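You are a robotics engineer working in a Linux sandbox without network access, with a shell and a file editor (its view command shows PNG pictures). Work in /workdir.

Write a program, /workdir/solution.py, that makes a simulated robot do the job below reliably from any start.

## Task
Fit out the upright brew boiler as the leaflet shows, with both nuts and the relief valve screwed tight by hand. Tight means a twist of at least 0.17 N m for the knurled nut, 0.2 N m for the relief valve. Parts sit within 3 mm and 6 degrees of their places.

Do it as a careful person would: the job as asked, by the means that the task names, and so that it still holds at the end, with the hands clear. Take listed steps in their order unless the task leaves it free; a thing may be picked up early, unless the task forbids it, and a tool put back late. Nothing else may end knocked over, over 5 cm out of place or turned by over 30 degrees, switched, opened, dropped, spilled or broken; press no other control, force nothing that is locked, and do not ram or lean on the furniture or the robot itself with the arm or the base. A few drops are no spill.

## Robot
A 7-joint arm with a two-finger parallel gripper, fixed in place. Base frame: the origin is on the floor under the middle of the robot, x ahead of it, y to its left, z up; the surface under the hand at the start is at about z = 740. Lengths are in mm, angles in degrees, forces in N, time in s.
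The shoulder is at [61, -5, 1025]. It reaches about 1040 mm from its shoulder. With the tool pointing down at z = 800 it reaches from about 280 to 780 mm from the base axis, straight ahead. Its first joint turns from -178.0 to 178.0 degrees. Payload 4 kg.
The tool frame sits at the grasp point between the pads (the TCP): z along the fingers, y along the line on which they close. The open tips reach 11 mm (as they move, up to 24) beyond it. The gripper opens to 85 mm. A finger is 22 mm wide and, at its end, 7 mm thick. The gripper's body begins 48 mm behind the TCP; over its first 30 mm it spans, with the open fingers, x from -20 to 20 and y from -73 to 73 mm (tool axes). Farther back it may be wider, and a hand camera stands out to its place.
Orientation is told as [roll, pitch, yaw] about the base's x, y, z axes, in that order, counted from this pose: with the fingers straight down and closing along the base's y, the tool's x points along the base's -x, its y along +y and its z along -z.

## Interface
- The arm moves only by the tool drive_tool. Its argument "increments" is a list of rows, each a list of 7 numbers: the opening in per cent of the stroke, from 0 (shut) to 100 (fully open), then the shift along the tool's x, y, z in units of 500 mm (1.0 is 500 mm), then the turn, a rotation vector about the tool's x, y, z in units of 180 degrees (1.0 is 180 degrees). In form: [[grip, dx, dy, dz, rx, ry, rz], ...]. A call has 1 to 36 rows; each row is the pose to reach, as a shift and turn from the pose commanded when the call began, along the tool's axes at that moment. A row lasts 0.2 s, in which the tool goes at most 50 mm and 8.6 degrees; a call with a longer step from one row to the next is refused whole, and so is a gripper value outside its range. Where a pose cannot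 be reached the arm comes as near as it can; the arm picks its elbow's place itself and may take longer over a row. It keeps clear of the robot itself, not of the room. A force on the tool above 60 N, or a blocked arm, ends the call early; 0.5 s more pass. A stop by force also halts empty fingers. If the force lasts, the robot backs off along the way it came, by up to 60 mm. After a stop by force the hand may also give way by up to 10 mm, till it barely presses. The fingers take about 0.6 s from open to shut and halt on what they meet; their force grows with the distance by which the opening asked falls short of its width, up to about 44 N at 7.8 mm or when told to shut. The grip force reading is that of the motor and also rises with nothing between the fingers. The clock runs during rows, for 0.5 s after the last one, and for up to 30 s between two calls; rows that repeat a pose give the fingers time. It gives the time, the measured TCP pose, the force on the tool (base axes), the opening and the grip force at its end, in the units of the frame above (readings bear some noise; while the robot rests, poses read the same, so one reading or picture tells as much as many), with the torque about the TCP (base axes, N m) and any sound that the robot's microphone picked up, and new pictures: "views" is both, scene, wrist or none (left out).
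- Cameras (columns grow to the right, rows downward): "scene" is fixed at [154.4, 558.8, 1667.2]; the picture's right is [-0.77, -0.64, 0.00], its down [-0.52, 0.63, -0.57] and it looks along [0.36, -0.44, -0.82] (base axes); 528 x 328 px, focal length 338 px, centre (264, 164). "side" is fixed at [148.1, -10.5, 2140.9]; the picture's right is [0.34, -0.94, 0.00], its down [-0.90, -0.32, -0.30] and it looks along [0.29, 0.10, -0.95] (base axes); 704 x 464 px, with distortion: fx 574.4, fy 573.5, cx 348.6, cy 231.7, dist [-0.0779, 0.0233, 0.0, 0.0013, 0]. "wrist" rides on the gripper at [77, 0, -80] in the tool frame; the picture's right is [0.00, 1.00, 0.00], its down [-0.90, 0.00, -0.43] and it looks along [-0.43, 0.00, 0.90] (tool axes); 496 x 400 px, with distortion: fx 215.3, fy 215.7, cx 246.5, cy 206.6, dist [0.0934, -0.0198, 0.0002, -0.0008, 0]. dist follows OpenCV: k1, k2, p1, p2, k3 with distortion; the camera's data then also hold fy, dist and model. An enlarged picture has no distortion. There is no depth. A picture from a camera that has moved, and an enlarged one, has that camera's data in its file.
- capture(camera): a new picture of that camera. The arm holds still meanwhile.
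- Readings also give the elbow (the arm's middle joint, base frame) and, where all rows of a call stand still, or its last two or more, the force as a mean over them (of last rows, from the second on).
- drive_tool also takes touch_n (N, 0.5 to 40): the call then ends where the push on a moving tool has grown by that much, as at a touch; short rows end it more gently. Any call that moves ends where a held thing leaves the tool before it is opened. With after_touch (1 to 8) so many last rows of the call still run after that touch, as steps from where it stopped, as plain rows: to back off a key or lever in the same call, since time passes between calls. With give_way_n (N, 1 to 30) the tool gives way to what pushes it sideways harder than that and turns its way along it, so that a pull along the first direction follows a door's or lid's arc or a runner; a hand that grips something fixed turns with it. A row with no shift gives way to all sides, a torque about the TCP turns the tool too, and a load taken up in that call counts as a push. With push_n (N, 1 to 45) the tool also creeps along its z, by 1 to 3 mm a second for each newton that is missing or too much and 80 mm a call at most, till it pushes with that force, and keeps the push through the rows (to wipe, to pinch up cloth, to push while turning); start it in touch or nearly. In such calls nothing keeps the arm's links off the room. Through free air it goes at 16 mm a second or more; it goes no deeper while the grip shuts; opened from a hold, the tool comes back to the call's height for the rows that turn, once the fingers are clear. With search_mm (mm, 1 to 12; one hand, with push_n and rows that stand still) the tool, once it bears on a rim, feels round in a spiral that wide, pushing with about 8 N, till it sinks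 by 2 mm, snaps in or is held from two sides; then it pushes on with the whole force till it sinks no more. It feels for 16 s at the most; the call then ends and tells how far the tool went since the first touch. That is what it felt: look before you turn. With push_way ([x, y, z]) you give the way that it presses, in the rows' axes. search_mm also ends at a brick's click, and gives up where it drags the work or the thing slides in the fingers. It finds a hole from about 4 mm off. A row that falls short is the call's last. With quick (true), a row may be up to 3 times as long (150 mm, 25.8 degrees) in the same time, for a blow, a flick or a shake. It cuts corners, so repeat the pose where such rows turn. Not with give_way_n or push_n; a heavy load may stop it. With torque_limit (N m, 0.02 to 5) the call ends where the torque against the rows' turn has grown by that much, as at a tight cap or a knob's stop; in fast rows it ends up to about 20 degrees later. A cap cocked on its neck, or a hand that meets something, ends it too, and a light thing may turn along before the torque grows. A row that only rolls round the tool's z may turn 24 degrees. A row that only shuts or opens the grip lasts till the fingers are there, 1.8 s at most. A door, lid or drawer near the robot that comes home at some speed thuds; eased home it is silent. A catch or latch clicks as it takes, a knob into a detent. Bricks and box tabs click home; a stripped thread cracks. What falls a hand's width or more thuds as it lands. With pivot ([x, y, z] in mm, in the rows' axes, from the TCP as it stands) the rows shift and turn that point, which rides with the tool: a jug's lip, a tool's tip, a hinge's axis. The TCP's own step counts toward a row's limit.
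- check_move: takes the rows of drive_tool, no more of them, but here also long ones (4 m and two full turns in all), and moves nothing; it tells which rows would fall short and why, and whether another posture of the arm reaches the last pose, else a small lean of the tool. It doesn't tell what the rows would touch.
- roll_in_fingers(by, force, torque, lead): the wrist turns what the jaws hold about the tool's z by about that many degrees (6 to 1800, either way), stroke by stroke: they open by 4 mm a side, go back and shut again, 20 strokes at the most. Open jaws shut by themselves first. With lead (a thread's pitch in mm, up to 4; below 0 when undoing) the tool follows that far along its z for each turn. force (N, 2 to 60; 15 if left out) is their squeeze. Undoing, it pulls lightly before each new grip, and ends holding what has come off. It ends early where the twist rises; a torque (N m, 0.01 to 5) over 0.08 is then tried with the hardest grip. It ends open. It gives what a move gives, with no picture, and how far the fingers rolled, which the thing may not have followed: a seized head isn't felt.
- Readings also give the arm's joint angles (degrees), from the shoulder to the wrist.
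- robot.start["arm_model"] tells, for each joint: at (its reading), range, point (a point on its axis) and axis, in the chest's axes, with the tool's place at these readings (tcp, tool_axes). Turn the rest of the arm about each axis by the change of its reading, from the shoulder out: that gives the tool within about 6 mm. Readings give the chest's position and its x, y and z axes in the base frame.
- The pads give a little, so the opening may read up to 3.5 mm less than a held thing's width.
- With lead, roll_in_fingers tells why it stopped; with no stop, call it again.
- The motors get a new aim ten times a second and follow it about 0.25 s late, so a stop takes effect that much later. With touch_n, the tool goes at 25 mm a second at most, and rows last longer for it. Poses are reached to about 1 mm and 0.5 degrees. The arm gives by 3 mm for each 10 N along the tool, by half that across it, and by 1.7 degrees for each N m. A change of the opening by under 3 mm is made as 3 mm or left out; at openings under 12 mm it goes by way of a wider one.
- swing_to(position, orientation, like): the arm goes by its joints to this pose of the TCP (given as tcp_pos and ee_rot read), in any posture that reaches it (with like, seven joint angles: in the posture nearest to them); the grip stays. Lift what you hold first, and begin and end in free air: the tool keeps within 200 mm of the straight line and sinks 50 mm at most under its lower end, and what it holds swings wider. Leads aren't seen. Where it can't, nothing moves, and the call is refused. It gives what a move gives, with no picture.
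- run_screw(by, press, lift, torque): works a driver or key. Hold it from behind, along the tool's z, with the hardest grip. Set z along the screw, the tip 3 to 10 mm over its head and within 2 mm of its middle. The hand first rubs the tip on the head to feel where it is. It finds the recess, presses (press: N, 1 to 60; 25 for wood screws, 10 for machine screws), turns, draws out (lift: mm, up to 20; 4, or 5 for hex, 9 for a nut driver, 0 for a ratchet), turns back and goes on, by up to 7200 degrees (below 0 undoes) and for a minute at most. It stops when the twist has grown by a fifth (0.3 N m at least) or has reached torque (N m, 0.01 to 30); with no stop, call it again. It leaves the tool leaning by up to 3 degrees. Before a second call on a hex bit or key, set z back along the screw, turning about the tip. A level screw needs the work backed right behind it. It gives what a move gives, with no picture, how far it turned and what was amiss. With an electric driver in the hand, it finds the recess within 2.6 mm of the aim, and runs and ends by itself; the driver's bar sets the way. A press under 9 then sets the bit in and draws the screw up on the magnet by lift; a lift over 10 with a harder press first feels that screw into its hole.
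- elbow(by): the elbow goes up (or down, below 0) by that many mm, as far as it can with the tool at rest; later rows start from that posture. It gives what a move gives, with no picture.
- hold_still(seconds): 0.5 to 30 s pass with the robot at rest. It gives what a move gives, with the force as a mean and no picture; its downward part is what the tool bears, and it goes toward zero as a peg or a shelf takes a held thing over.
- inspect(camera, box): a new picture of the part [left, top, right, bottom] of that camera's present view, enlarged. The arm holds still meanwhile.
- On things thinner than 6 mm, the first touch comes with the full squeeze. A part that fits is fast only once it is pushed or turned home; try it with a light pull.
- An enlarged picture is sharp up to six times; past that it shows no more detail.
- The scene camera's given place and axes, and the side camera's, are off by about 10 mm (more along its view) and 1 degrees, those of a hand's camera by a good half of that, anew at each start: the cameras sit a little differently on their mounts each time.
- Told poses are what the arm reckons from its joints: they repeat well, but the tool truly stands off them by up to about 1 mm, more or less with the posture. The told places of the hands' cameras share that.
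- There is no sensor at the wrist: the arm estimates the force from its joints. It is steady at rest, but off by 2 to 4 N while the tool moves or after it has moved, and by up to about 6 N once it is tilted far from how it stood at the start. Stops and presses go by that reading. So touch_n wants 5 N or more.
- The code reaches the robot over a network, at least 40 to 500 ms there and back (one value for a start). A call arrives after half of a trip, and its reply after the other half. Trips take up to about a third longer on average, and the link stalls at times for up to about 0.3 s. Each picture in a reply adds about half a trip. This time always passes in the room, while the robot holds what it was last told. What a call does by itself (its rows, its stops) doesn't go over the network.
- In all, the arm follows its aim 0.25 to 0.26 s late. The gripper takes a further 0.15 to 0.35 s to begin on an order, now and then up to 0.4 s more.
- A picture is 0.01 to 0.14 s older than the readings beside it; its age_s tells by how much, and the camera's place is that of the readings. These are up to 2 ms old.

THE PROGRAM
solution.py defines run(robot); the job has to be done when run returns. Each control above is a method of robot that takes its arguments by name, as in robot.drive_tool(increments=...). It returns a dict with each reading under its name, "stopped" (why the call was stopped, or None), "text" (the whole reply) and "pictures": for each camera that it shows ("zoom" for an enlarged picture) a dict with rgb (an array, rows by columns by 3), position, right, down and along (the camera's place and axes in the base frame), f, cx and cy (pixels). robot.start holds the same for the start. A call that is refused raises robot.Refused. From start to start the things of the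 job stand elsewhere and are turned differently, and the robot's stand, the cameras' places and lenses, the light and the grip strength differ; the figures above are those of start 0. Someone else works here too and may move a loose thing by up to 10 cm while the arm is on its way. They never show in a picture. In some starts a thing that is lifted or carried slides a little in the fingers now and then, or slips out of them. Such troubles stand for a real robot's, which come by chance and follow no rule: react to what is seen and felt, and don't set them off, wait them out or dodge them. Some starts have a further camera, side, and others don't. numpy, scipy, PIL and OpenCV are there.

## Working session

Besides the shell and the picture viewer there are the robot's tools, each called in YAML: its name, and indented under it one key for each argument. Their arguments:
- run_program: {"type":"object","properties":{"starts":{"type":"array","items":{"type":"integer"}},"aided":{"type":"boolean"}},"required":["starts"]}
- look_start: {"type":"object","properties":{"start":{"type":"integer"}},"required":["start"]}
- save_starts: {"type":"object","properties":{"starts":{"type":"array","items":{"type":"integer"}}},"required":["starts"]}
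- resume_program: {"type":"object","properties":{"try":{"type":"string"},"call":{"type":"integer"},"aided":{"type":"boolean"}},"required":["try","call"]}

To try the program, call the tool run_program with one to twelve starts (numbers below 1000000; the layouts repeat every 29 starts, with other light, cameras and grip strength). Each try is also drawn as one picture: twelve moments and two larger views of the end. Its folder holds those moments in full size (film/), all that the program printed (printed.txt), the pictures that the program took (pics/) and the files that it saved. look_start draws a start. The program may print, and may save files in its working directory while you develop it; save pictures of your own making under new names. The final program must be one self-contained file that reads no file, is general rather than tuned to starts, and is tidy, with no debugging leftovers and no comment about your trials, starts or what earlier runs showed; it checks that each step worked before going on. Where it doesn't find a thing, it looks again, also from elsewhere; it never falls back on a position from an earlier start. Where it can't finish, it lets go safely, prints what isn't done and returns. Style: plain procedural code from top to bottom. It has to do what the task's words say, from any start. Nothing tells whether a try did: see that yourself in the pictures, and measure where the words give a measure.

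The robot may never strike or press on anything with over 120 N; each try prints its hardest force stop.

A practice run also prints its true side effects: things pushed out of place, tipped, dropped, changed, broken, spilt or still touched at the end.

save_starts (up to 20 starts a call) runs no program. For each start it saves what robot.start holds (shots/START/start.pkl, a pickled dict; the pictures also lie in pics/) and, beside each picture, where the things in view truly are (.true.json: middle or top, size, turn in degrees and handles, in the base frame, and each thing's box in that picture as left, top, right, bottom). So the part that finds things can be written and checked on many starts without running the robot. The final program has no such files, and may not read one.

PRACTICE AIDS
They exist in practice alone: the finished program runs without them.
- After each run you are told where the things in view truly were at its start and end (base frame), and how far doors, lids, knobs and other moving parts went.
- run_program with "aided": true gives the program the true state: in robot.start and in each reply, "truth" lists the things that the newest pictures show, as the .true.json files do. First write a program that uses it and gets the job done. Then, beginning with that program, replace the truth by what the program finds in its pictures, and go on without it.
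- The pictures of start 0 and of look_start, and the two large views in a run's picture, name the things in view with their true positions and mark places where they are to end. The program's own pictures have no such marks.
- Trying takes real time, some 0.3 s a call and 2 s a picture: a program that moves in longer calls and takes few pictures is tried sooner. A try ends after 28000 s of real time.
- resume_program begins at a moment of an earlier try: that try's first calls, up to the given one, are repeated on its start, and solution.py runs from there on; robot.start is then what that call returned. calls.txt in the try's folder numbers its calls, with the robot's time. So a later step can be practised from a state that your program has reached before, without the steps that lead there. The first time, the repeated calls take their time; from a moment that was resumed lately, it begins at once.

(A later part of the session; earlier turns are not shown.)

run_program:
  starts: [42,44,47,48,62,63,65,67]
  aided: true

```text
start 42: the program ran to its end; ended at 958 s after 327 calls; force stops 0; side effects: none; picture: runs/032_start42/film.png
truly, at the start (base frame, mm): upright brew boiler middle [616.0, -14.0, 816.0], turned 22.0 degrees; flange gasket middle [627.0, 291.0, 757.0], turned -59.0 degrees; coiled heating element middle [666.0, -372.0, 790.0], turned 152.0 degrees; thermostat probe middle [649.0, -215.0, 787.0], turned -109.0 degrees; copper washer middle [668.0, 216.0, 757.0], turned -59.0 degrees; knurled nut middle [436.0, 173.0, 746.0], turned -93.0 degrees; knurled nut middle [587.0, 143.0, 754.0], turned -5.0 degrees; relief valve middle [518.0, -243.0, 760.0], turned -10.0 degrees; kitting board middle [590.0, -247.0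, 790.0], turned -109.0 degrees
truly, at the end (base frame, mm): upright brew boiler middle [615.0, -15.0, 816.0], turned 22.0 degrees; flange gasket middle [594.0, -23.0, 867.0], turned -158.0 degrees; coiled heating element middle [595.0, -24.0, 833.0], turned -158.0 degrees; thermostat probe middle [595.0, -24.0, 869.0], turned -171.0 degrees; copper washer middle [654.0, 0.0, 869.0], turned 114.0 degrees; knurled nut middle [581.0, 10.0, 884.0], turned 43.0 degrees; knurled nut middle [608.0, -57.0, 884.0], turned 127.0 degrees; relief valve middle [653.0, 0.0, 895.0], turned -42.0 degrees; leaflet middle [909.0, -18.0, 873.0], turned -89.0 degrees; kitting board middle [612.0, 230.0, 748.0], turned -59.0 degrees; kitting board middle [590.0, -247.0, 790.0], turned -109.0 degrees
958 The boiler is fitted out.

start 44: the program ran to its end; ended at 1040 s after 340 calls; force stops 0; side effects: none; picture: runs/032_start44/film.png
truly, at the start (base frame, mm): upright brew boiler middle [563.0, 42.0, 816.0], turned -50.0 degrees; flange gasket middle [619.0, 322.0, 757.0], turned -92.0 degrees; coiled heating element middle [769.0, -274.0, 790.0], turned -82.0 degrees; thermostat probe middle [684.0, -165.0, 787.0], turned -87.0 degrees; copper washer middle [613.0, 237.0, 757.0], turned -92.0 degrees; knurled nut middle [426.0, 338.0, 746.0], turned 103.0 degrees; knurled nut middle [473.0, 261.0, 752.0], turned 47.0 degrees; relief valve middle [641.0, -161.0, 760.0], turned -110.0 degrees; kitting board middle [574.0, 279.0, 748.0], turned -92.0 degrees
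truly, at the end (base frame, mm): upright brew boiler middle [562.0, 42.0, 816.0], turned -50.0 degrees; flange gasket middle [549.0, 59.0, 867.0], turned -50.0 degrees; coiled heating element middle [549.0, 59.0, 833.0], turned -50.0 degrees; thermostat probe middle [549.0, 59.0, 869.0], turned -51.0 degrees; copper washer middle [589.0, 11.0, 869.0], turned -108.0 degrees; knurled nut middle [576.0, 82.0, 884.0], turned 55.0 degrees; knurled nut middle [521.0, 36.0, 884.0], turned 122.0 degrees; relief valve middle [589.0, 11.0, 895.0], turned 95.0 degrees; leaflet middle [866.0, 82.0, 873.0], turned -89.0 degrees; kitting board middle [642.0, -218.0, 790.0], turned -87.0 degrees; kitting board middle [574.0, 279.0, 748.0], turned -92.0 degrees
1040 The boiler is fitted out.

start 47: the program ran to its end; ended at 1195 s after 466 calls; force stops 0; side effects: none; picture: runs/032_start47/film.png
truly, at the start (base frame, mm): upright brew boiler middle [581.0, 134.0, 816.0], turned -36.0 degrees; flange gasket middle [607.0, 390.0, 757.0], turned -93.0 degrees; coiled heating element middle [575.0, -251.0, 798.0], turned -40.0 degrees; thermostat probe middle [620.0, -96.0, 787.0], turned -69.0 degrees; copper washer middle [600.0, 306.0, 757.0], turned -93.0 degrees; knurled nut middle [506.0, 509.0, 746.0], turned -107.0 degrees; knurled nut middle [379.0, 249.0, 746.0], turned 115.0 degrees; relief valve middle [406.0, 6.0, 752.0], turned -59.0 degrees; kitting board middle [561.0, 347.0, 748.0], turned -93.0 degrees
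truly, at the end (base frame, mm): upright brew boiler middle [581.0, 134.0, 816.0], turned -36.0 degrees; flange gasket middle [564.0, 147.0, 867.0], turned -36.0 degrees; coiled heating element middle [564.0, 147.0, 833.0], turned -36.0 degrees; thermostat probe middle [564.0, 146.0, 869.0], turned -20.0 degrees; copper washer middle [615.0, 110.0, 869.0], turned 60.0 degrees; knurled nut middle [542.0, 118.0, 884.0], turned 159.0 degrees; knurled nut middle [584.0, 176.0, 884.0], turned 118.0 degrees; relief valve middle [614.0, 110.0, 895.0], turned -56.0 degrees; leaflet middle [845.0, 54.0, 873.0], turned -92.0 degrees; kitting board middle [561.0, 347.0, 748.0], turned -93.0 degrees; kitting board middle [597.0, -158.0, 790.0], turned -69.0 degrees
394 Trouble with the second nut: the part left the fingers.
807 Trouble with the relief valve: the part left the fingers.
906 Trouble with the relief valve: the part left the fingers.
1195 The boiler is fitted out.

start 48: the program ran to its end; ended at 1328 s after 480 calls; force stops 0; side effects: none; picture: runs/032_start48/film.png
truly, at the start (base frame, mm): upright brew boiler middle [734.0, 108.0, 816.0], turned -23.0 degrees; flange gasket middle [704.0, 355.0, 757.0], turned -90.0 degrees; coiled heating element middle [557.0, 19.0, 790.0], turned 160.0 degrees; thermostat probe middle [748.0, -204.0, 787.0], turned -126.0 degrees; copper washer middle [701.0, 270.0, 757.0], turned -90.0 degrees; knurled nut middle [567.0, 439.0, 746.0], turned -14.0 degrees; knurled nut middle [481.0, 284.0, 746.0], turned -128.0 degrees; relief valve middle [634.0, -147.0, 760.0], turned -24.0 degrees; kitting board middle [660.0, 310.0, 748.0], turned -90.0 degrees
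truly, at the end (base frame, mm): upright brew boiler middle [734.0, 108.0, 816.0], turned -23.0 degrees; flange gasket middle [714.0, 117.0, 867.0], turned -23.0 degrees; coiled heating element middle [714.0, 117.0, 833.0], turned -22.0 degrees; thermostat probe middle [714.0, 117.0, 869.0], turned -142.0 degrees; copper washer middle [772.0, 92.0, 869.0], turned 165.0 degrees; knurled nut middle [728.0, 150.0, 884.0], turned 9.0 degrees; knurled nut middle [700.0, 83.0, 884.0], turned -12.0 degrees; relief valve middle [772.0, 92.0, 895.0], turned 109.0 degrees; leaflet middle [975.0, 77.0, 873.0], turned -87.0 degrees; kitting board middle [660.0, 310.0, 748.0], turned -90.0 degrees; kitting board middle [682.0, -218.0, 790.0], turned -126.0 degrees
135 Trouble with the heating element: the part left the fingers.
202 Trouble with the heating element: the part left the fingers.
269 Trouble with the heating element: the part left the fingers.
1328 The boiler is fitted out.

start 62: the program ran to its end; ended at 1236 s after 469 calls; force stops 0; side effects: none; picture: runs/032_start62/film.png
truly, at the start (base frame, mm): upright brew boiler middle [549.0, 162.0, 816.0], turned 33.0 degrees; flange gasket middle [673.0, 466.0, 757.0], turned -105.0 degrees; coiled heating element middle [614.0, -46.0, 798.0], turned -47.0 degrees; thermostat probe middle [663.0, -85.0, 787.0], turned -124.0 degrees; copper washer middle [649.0, 384.0, 757.0], turned -105.0 degrees; knurled nut middle [600.0, 392.0, 754.0], turned -60.0 degrees; knurled nut middle [438.0, 327.0, 746.0], turned -27.0 degrees; relief valve middle [513.0, -51.0, 759.0], turned 53.0 degrees
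truly, at the end (base frame, mm): upright brew boiler middle [549.0, 161.0, 816.0], turned 33.0 degrees; flange gasket middle [531.0, 149.0, 867.0], turned -147.0 degrees; coiled heating element middle [531.0, 149.0, 833.0], turned -147.0 degrees; thermostat probe middle [532.0, 149.0, 869.0], turned 169.0 degrees; copper washer middle [584.0, 184.0, 869.0], turned 101.0 degrees; knurled nut middle [551.0, 119.0, 884.0], turned -73.0 degrees; knurled nut middle [511.0, 179.0, 884.0], turned 72.0 degrees; relief valve middle [583.0, 183.0, 895.0], turned -138.0 degrees; leaflet middle [872.0, 193.0, 873.0], turned -98.0 degrees; kitting board middle [619.0, 434.0, 748.0], turned -105.0 degrees; kitting board middle [597.0, -101.0, 790.0], turned -124.0 degrees
158 Trouble with the first nut: the fingers did not close on the first nut.
476 Trouble with the second nut: the part left the fingers.
539 Trouble with the second nut: the part left the fingers.
922 Trouble with the relief valve: the part left the fingers.
1236 The boiler is fitted out.

start 63: the program ran to its end; ended at 1533 s after 605 calls; force stops 0; side effects: none; picture: runs/032_start63/film.png
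truly, at the start (base frame, mm): upright brew boiler middle [704.0, 129.0, 816.0], turned 78.0 degrees; flange gasket middle [643.0, 377.0, 757.0], turned -93.0 degrees; coiled heating element middle [520.0, -122.0, 790.0], turned 171.0 degrees; thermostat probe middle [759.0, -59.0, 787.0], turned -65.0 degrees; copper washer middle [636.0, 293.0, 757.0], turned -93.0 degrees; knurled nut middle [638.0, 516.0, 746.0], turned -104.0 degrees; knurled nut middle [594.0, 309.0, 754.0], turned -83.0 degrees; relief valve middle [577.0, -19.0, 752.0], turned 28.0 degrees; kitting board middle [738.0, -123.0, 790.0], turned -65.0 degrees
truly, at the end (base frame, mm): upright brew boiler middle [704.0, 129.0, 816.0], turned 78.0 degrees; flange gasket middle [699.0, 107.0, 867.0], turned -102.0 degrees; coiled heating element middle [699.0, 107.0, 833.0], turned -102.0 degrees; thermostat probe middle [699.0, 107.0, 869.0], turned 63.0 degrees; copper washer middle [655.0, 301.0, 749.0], turned -71.0 degrees; knurled nut middle [664.0, 115.0, 884.0], turned 114.0 degrees; knurled nut middle [734.0, 100.0, 884.0], turned 82.0 degrees; relief valve middle [577.0, -19.0, 752.0], turned 28.0 degrees; kitting board middle [596.0, 337.0, 748.0], turned -93.0 degrees; leaflet middle [1003.0, 127.0, 873.0], turned -89.0 degrees; kitting board middle [738.0, -123.0, 790.0], turned -65.0 degrees
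180 Trouble with the first nut: the part left the fingers.
820 Trouble with the copper washer: stopped in row 1: the held thing left the tool; the commanded pose is now the measured one.
1032 Trouble with the copper washer: the part left the fingers.
1177 Trouble with the copper washer: stopped in row 1: the held thing left the tool; the commanded pose is now the measured one.
1242 Trouble with the copper washer: stopped in row 1: the held thing left the tool; the commanded pose is now the measured one.
1314 Trouble with the copper washer: the part left the fingers.
1388 Trouble with the copper washer: the part left the fingers.
1456 Trouble with the copper washer: stopped in row 1: the held thing left the tool; the commanded pose is now the measured one.
1529 Trouble with the copper washer: the part left the fingers.
1532 Not done: copper washer, relief valve.

start 65: the program ran to its end; ended at 976 s after 322 calls; force stops 0; side effects: none; picture: runs/032_start65/film.png
truly, at the start (base frame, mm): upright brew boiler middle [532.0, 47.0, 816.0], turned 13.0 degrees; flange gasket middle [539.0, 322.0, 757.0], turned -73.0 degrees; coiled heating element middle [642.0, -220.0, 790.0], turned -60.0 degrees; thermostat probe middle [566.0, -216.0, 787.0], turned -98.0 degrees; copper washer middle [560.0, 240.0, 757.0], turned -73.0 degrees; knurled nut middle [445.0, 203.0, 754.0], turned -15.0 degrees; knurled nut middle [594.0, 205.0, 754.0], turned -45.0 degrees; relief valve middle [508.0, -162.0, 758.0], turned -26.0 degrees; kitting board middle [514.0, -259.0, 790.0], turned -98.0 degrees
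truly, at the end (base frame, mm): upright brew boiler middle [532.0, 48.0, 816.0], turned 13.0 degrees; flange gasket middle [511.0, 44.0, 867.0], turned -167.0 degrees; coiled heating element middle [510.0, 43.0, 833.0], turned -167.0 degrees; thermostat probe middle [510.0, 43.0, 869.0], turned -179.0 degrees; copper washer middle [571.0, 57.0, 869.0], turned -61.0 degrees; knurled nut middle [518.0, 8.0, 884.0], turned 152.0 degrees; knurled nut middle [502.0, 78.0, 884.0], turned -54.0 degrees; relief valve middle [572.0, 57.0, 895.0], turned 98.0 degrees; leaflet middle [823.0, 102.0, 873.0], turned -82.0 degrees; kitting board middle [509.0, 267.0, 748.0], turned -73.0 degrees
976 The boiler is fitted out.

start 67: the program ran to its end; ended at 992 s after 354 calls; force stops 0; side effects: none; picture: runs/032_start67/film.png
truly, at the start (base frame, mm): upright brew boiler middle [708.0, -25.0, 816.0], turned -98.0 degrees; flange gasket middle [740.0, 299.0, 757.0], turned -99.0 degrees; coiled heating element middle [735.0, -270.0, 762.0], turned -115.0 degrees; thermostat probe middle [622.0, -200.0, 787.0], turned -86.0 degrees; copper washer middle [725.0, 216.0, 757.0], turned -99.0 degrees; knurled nut middle [552.0, 265.0, 746.0], turned 28.0 degrees; knurled nut middle [625.0, 106.0, 746.0], turned 128.0 degrees; relief valve middle [583.0, -220.0, 760.0], turned 102.0 degrees
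truly, at the end (base frame, mm): upright brew boiler middle [708.0, -25.0, 816.0], turned -98.0 degrees; flange gasket middle [711.0, -3.0, 867.0], turned -98.0 degrees; coiled heating element middle [711.0, -3.0, 833.0], turned 82.0 degrees; thermostat probe middle [711.0, -3.0, 869.0], turned 102.0 degrees; copper washer middle [702.0, -66.0, 869.0], turned -140.0 degrees; knurled nut middle [746.0, -8.0, 884.0], turned -7.0 degrees; knurled nut middle [675.0, 2.0, 884.0], turned -17.0 degrees; relief valve middle [702.0, -65.0, 895.0], turned 78.0 degrees; kitting board middle [581.0, -253.0, 790.0], turned -86.0 degrees; leaflet middle [991.0, 49.0, 873.0], turned -85.0 degrees
992 The boiler is fitted out.
```

```bash
cd /workdir; sed -n '/> install copper/,$p' runs/032_start63/log.txt | grep -E "PRINT|plan_grasp|held moved|^ *[0-9.]+ #[0-9]+     < locate copper|touch_n|> p(ick|ark)|g=21|g=0.0" | sed -E 's/ cpu.*//; s/ T \[[^]]*\]//; s/ q \[[^]]*\]//; s/stopped in row ([0-9]+): the force on.*/TOUCH \1/; s/stopped in row ([0-9]+): the held.*/LEFT \1/; s/ +/ /g; s/copper washer/W/g; s/\. drive //' | cut -c1-170
```

```text
 804.7 #247 < plan_grasp W parking None slant 0 goal [635.5 290.7 777.8] spare 12 flat 0
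 804.7 #248 n=10 g=21.7 -> [642.1, 380.1, 852.7] [0.0, 0.2, 86.0] gap 21.6 F [-2.5, -1.9, -0.7] 
 808.6 #250 n=4 g=21.7 -> [635.7, 291.2, 854.6] [-0.1, 0.0, 86.5] gap 21.6 F [-2.4, -0.5, -0.6] 
 811.0 #251 < locate W [635.6 290.9 757.1] yaw -104.6 tilt 0.0 sure 0.79 truth [([636.0, 293.0, 757.0], -93.0, 0)]
 811.0 #251 < plan_grasp W parking None slant 0 goal [635.8 291. 777.8] spare 12 flat 0
 811.0 #251 > pick W
 816.3 #255 n=5 g=36.0 {'touch_n': 8} -> [635.3, 291.0, 777.4] [0.1, 0.2, 90.5] gap 36.4 F [-3.3, -2.5, 0.0] 
 818.1 #256 n=1 g=21.0 -> [635.8, 290.8, 777.4] [0.1, 0.1, 90.5] gap 20.4 F [-2.3, -0.3, 1.8] LEFT 1
 819.9 #256 PRINT Trouble with the W: LEFT 1
 860.6 #279 < plan_grasp NONE
 874.1 #283 < locate W [644. 290.7 755.8] yaw -18.6 tilt 40.2 sure 0.59 truth [([644.0, 293.0, 756.0], -96.0, 39)]
 874.1 #283 < plan_grasp NONE
 874.1 #284 n=1 g=0.0 -> [643.9, 290.4, 853.3] [0.1, 0.2, -153.6] gap 0.0 F [-2.0, -0.9, 0.5] 
 879.4 #285 n=9 g=0.0 -> [639.5, 263.4, 807.3] [0.1, 0.3, -100.0] gap 0.0 F [-0.8, -2.6, 0.7] 
 884.0 #287 n=5 g=0.0 -> [639.4, 263.3, 807.5] [0.2, 0.3, -100.0] gap 0.0 F [-0.1, -2.5, -0.1] 
 886.0 #288 n=2 g=0.0 -> [638.6, 263.7, 799.6] [0.2, -0.2, -100.0] gap 0.0 F [-0.6, -2.2, -0.6] 
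 887.3 #289 n=5 g=0.0 {'touch_n': 8} -> [639.2, 263.9, 780.6] [-0.3, 0.0, -100.0] gap 0.0 F [-2.3, -2.0, 1.8] 
 889.2 #290 n=15 g=0.0 {'touch_n': 12} -> [647.5, 312.9, 780.7] [-0.3, -0.1, -100.0] gap 0.0 F [0.0, -2.6, 0.9] 
 893.1 #291 n=4 g=0.0 -> [647.6, 312.6, 834.0] [-0.2, 0.0, -100.0] gap 0.0 F [-1.3, -2.1, -0.2] 
 931.0 #312 < plan_grasp NONE
 945.1 #316 < locate W [645.8 291.4 755.1] yaw 0.3 tilt 33.9 sure 0.60 truth [([646.0, 294.0, 755.0], -101.0, 33)]
 945.1 #316 < plan_grasp NONE
 945.1 #317 n=1 g=0.0 -> [645.8, 290.9, 853.2] [0.1, 0.0, -153.6] gap 0.0 F [-2.4, -2.0, 1.5] 
 949.1 #318 n=14 g=0.0 -> [631.4, 315.1, 807.9] [0.3, 0.2, -60.0] gap 0.0 F [-1.4, -2.8, -0.3] 
 955.1 #320 n=5 g=0.0 -> [632.1, 314.3, 808.3] [0.3, 0.2, -60.1] gap 0.0 F [-2.0, -2.5, 1.3] 
 957.0 #321 n=2 g=0.0 -> [631.7, 316.1, 798.8] [-0.1, -0.2, -60.1] gap 0.0 F [-1.5, -2.8, 0.7] 
 958.3 #322 n=2 g=0.0 -> [632.7, 314.9, 799.8] [0.3, 0.2, -60.1] gap 0.0 F [-2.3, -1.5, -0.5] 
 959.5 #323 n=2 g=0.0 -> [630.8, 315.4, 799.2] [-0.1, -0.2, -59.5] gap 0.0 F [-1.6, -2.3, -1.1] 
 960.8 #324 n=5 g=0.0 {'touch_n': 8} -> [632.2, 315.4, 781.6] [-0.1, -0.2, -60.0] gap 0.0 F [-1.6, -3.0, 0.0] 
 962.7 #325 n=15 g=0.0 {'touch_n': 12} -> [657.3, 272.2, 781.7] [0.0, -0.1, -60.1] gap 0.0 F [-2.7, -0.2, 0.8] 
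 966.5 #326 n=4 g=0.0 -> [657.3, 272.0, 833.7] [0.0, -0.1, -60.0] gap 0.0 F [-1.7, -2.0, -0.4] 
1003.9 #347 < plan_grasp W parking None slant 16 goal [646.3 280.5 777.9] spare 7 flat 1
1017.4 #351 < locate W [649.8 288.7 753.7] yaw 1.0 tilt 26.2 sure 0.57 truth [([650.0, 290.0, 754.0], -103.0, 24)]
1017.4 #351 < plan_grasp W parking None slant 16 goal [646.5 279.9 777.8] spare 7 flat 1
1017.4 #351 > pick W
1025.3 #356 n=13 g=31.0 {'touch_n': 8} -> [645.6, 280.0, 775.2] [-14.9, -6.5, -149.8] gap 30.8 F [-1.2, -4.3, 6.9] 
1028.8 #357 n=1 g=21.0 -> [646.5, 279.9, 775.1] [-14.7, -6.7, -150.2] gap 24.0 F [-0.3, -5.9, 6.7] 
1031.0 #358 n=3 g=21.0 -> [644.8, 281.2, 798.9] [-14.7, -6.7, -150.1] gap 16.8 F [-1.2, -2.3, 1.6] LEFT 3
1032.1 #358 PRINT Trouble with the W: the part left the fingers.
1071.2 #381 < plan_grasp NONE
1089.5 #387 < locate W [647. 290.6 754.4] yaw -5.0 tilt 29.3 sure 0.62 truth [([647.0, 293.0, 754.0], -103.0, 28)]
1089.5 #387 < plan_grasp NONE
1089.5 #388 n=1 g=0.0 -> [647.1, 290.2, 851.3] [0.1, -0.1, -153.5] gap 0.0 F [-2.0, -1.1, -1.4] 
1094.6 #389 n=3 g=0.0 -> [625.7, 273.7, 807.9] [-0.2, 0.1, -140.2] gap 0.0 F [-0.2, -1.5, 0.9] 
1096.1 #390 n=2 g=0.0 -> [626.2, 273.0, 799.6] [0.1, -0.2, -139.7] gap 0.0 F [-0.2, -2.9, 3.6] 
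1097.3 #391 n=5 g=0.0 {'touch_n': 8} -> [625.2, 272.6, 780.6] [-0.2, 0.1, -140.2] gap 0.0 F [-0.3, -3.4, 1.4] 
1099.2 #392 n=15 g=0.0 {'touch_n': 12} -> [664.4, 304.5, 781.9] [-0.2, 0.2, -140.2] gap 0.0 F [-1.7, -2.7, -0.2] 
1103.1 #393 n=4 g=0.0 -> [663.1, 304.9, 833.7] [-0.2, 0.2, -140.2] gap 0.0 F [0.3, -0.2, -0.5] 
1145.2 #416 < plan_grasp NONE
1161.8 #420 < locate W [650.2 290.5 753. ] yaw -5.5 tilt 22.4 sure 0.63 truth [([650.0, 293.0, 754.0], -105.0, 23)]
1161.8 #420 < plan_grasp W parking None slant 11 goal [661. 290.2 776.5] spare 7 flat 1
1161.8 #420 > pick W
1169.7 #425 n=13 g=31.0 {'touch_n': 8} -> [660.2, 289.9, 774.0] [-10.8, 0.3, -157.5] gap 31.2 F [-1.8, -1.0, 1.9] TOUCH 13
1174.7 #427 n=1 g=21.0 -> [661.9, 289.5, 776.4] [-11.2, 0.5, -157.6] gap 21.6 F [-3.2, -1.7, 1.6] LEFT 1
1176.9 #427 PRINT Trouble with the W: LEFT 1
1215.1 #450 < plan_grasp NONE
1229.9 #454 < locate W [649.9 293.3 753.2] yaw 5.0 tilt 24.0 sure 0.68 truth [([650.0, 295.0, 754.0], -105.0, 23)]
1229.9 #454 < plan_grasp W parking None slant 15 goal [661.2 293.4 776.4] spare 7 flat 1
1229.9 #454 > pick W
1236.0 #458 n=13 g=31.0 {'touch_n': 8} -> [661.0, 293.9, 774.2] [-14.7, 0.9, -147.7] gap 30.8 F [-3.3, -4.0, 6.3] 
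1239.5 #459 n=1 g=21.0 -> [662.3, 295.3, 773.9] [-15.0, 1.3, -147.4] gap 20.8 F [0.5, -3.0, 0.2] LEFT 1
1241.7 #459 PRINT Trouble with the W: LEFT 1
1279.9 #482 < plan_grasp W parking None slant 15 goal [657. 296.7 774.7] spare 7 flat 1
1299.5 #487 < locate W [653.8 297.4 749.1] yaw -176.5 tilt 0.0 sure 0.73 truth [([654.0, 300.0, 749.0], -75.0, 0)]
1299.5 #487 < plan_grasp W parking None slant 15 goal [657.3 296.6 774.7] spare 7 flat 1
1299.5 #487 > pick W
1306.8 #491 n=13 g=31.0 {'touch_n': 8} -> [658.8, 297.6, 771.7] [0.0, -15.0, -11.2] gap 31.2 F [-2.3, -1.3, 1.8] TOUCH 13
1310.6 #492 n=2 g=31.0 {'touch_n': 8} -> [658.6, 297.1, 771.6] [0.1, -15.2, -11.2] gap 31.6 F [-2.4, 0.0, 6.8] 
1311.9 #493 n=1 g=21.0 -> [659.0, 295.7, 772.1] [0.1, -15.0, -11.6] gap 23.6 F [-3.1, -2.2, 8.7] 
1313.2 #494 n=3 g=21.0 -> [658.5, 295.4, 793.6] [0.0, -14.9, -11.2] gap 16.3 F [-1.9, -4.2, 0.3] LEFT 3
1314.5 #494 PRINT Trouble with the W: the part left the fingers.
1354.1 #517 < plan_grasp W parking None slant 20 goal [654.5 296.8 774.9] spare 7 flat 1
1374.3 #522 < locate W [653.5 296.8 749.1] yaw -7.0 tilt 0.0 sure 0.65 truth [([654.0, 299.0, 749.0], -73.0, 0)]
1374.3 #522 < plan_grasp W parking None slant 20 goal [654.7 296.7 774.9] spare 7 flat 1
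1374.3 #522 > pick W
1381.6 #526 n=13 g=31.0 {'touch_n': 8} -> [656.2, 296.7, 771.7] [0.0, -19.9, -7.2] gap 31.2 F [-5.5, -2.8, 5.4] 
1385.0 #527 n=1 g=21.0 -> [657.8, 296.2, 772.3] [0.1, -20.2, -7.3] gap 23.6 F [-3.8, -2.3, 6.4] 
1386.4 #528 n=3 g=21.0 -> [656.3, 296.0, 790.9] [0.1, -20.1, -7.3] gap 20.8 F [-1.4, -1.3, 0.4] LEFT 3
1387.7 #528 PRINT Trouble with the W: the part left the fingers.
1427.7 #551 < plan_grasp W parking None slant 15 goal [658.2 296. 774.7] spare 7 flat 1
1442.3 #555 < locate W [654.6 296.6 749.1] yaw 173.2 tilt 0.0 sure 0.73 truth [([654.0, 299.0, 749.0], -74.0, 0)]
1442.3 #555 < plan_grasp W parking None slant 15 goal [658.2 296. 774.7] spare 7 flat 1
1442.3 #555 > pick W
1449.8 #559 n=13 g=31.0 {'touch_n': 8} -> [658.9, 296.7, 771.5] [0.0, 15.0, 173.3] gap 31.6 F [-3.9, -2.6, 7.6] 
1453.3 #560 n=1 g=21.0 -> [661.7, 297.3, 773.9] [0.0, 15.5, 173.3] gap 20.4 F [-1.8, -2.5, 2.2] LEFT 1
1455.5 #560 PRINT Trouble with the W: LEFT 1
1500.2 #585 < plan_grasp W parking None slant 15 goal [658.7 296.5 774.7] spare 7 flat 1
1515.0 #589 < locate W [655.3 297.7 749.1] yaw -4.3 tilt 0.0 sure 0.71 truth [([655.0, 300.0, 749.0], -73.0, 0)]
1515.0 #589 < plan_grasp W parking None slant 15 goal [658.7 297.6 774.7] spare 7 flat 1
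1515.0 #589 > pick W
1522.0 #593 n=13 g=31.0 {'touch_n': 8} -> [660.3, 298.3, 771.5] [-0.1, 15.1, 175.8] gap 30.8 F [-3.7, -3.6, 5.1] 
1525.5 #594 n=1 g=21.0 -> [661.7, 298.7, 772.1] [-0.2, 15.3, 175.8] gap 23.2 F [-1.1, -2.8, 4.8] 
1527.6 #595 n=3 g=21.0 -> [660.5, 297.6, 790.4] [0.0, 14.9, 175.9] gap 20.8 F [-1.2, -2.1, -0.5] LEFT 3
1529.0 #595 PRINT Trouble with the W: the part left the fingers.
1532.4 #597 PRINT Not done: W, relief valve.
```

```bash
cd /workdir; ls; wc -l src/*; ls runs | tail -5
```

```text
dev
pics
runs
shots
solution.py
src
start0
tmp
  263 src/1_shapes.py
  285 src/2_arm.py
  297 src/3_camera.py
  305 src/4_survey.py
  581 src/5_handling.py
 1731 total
032_start48
032_start62
032_start63
032_start65
032_start67
```

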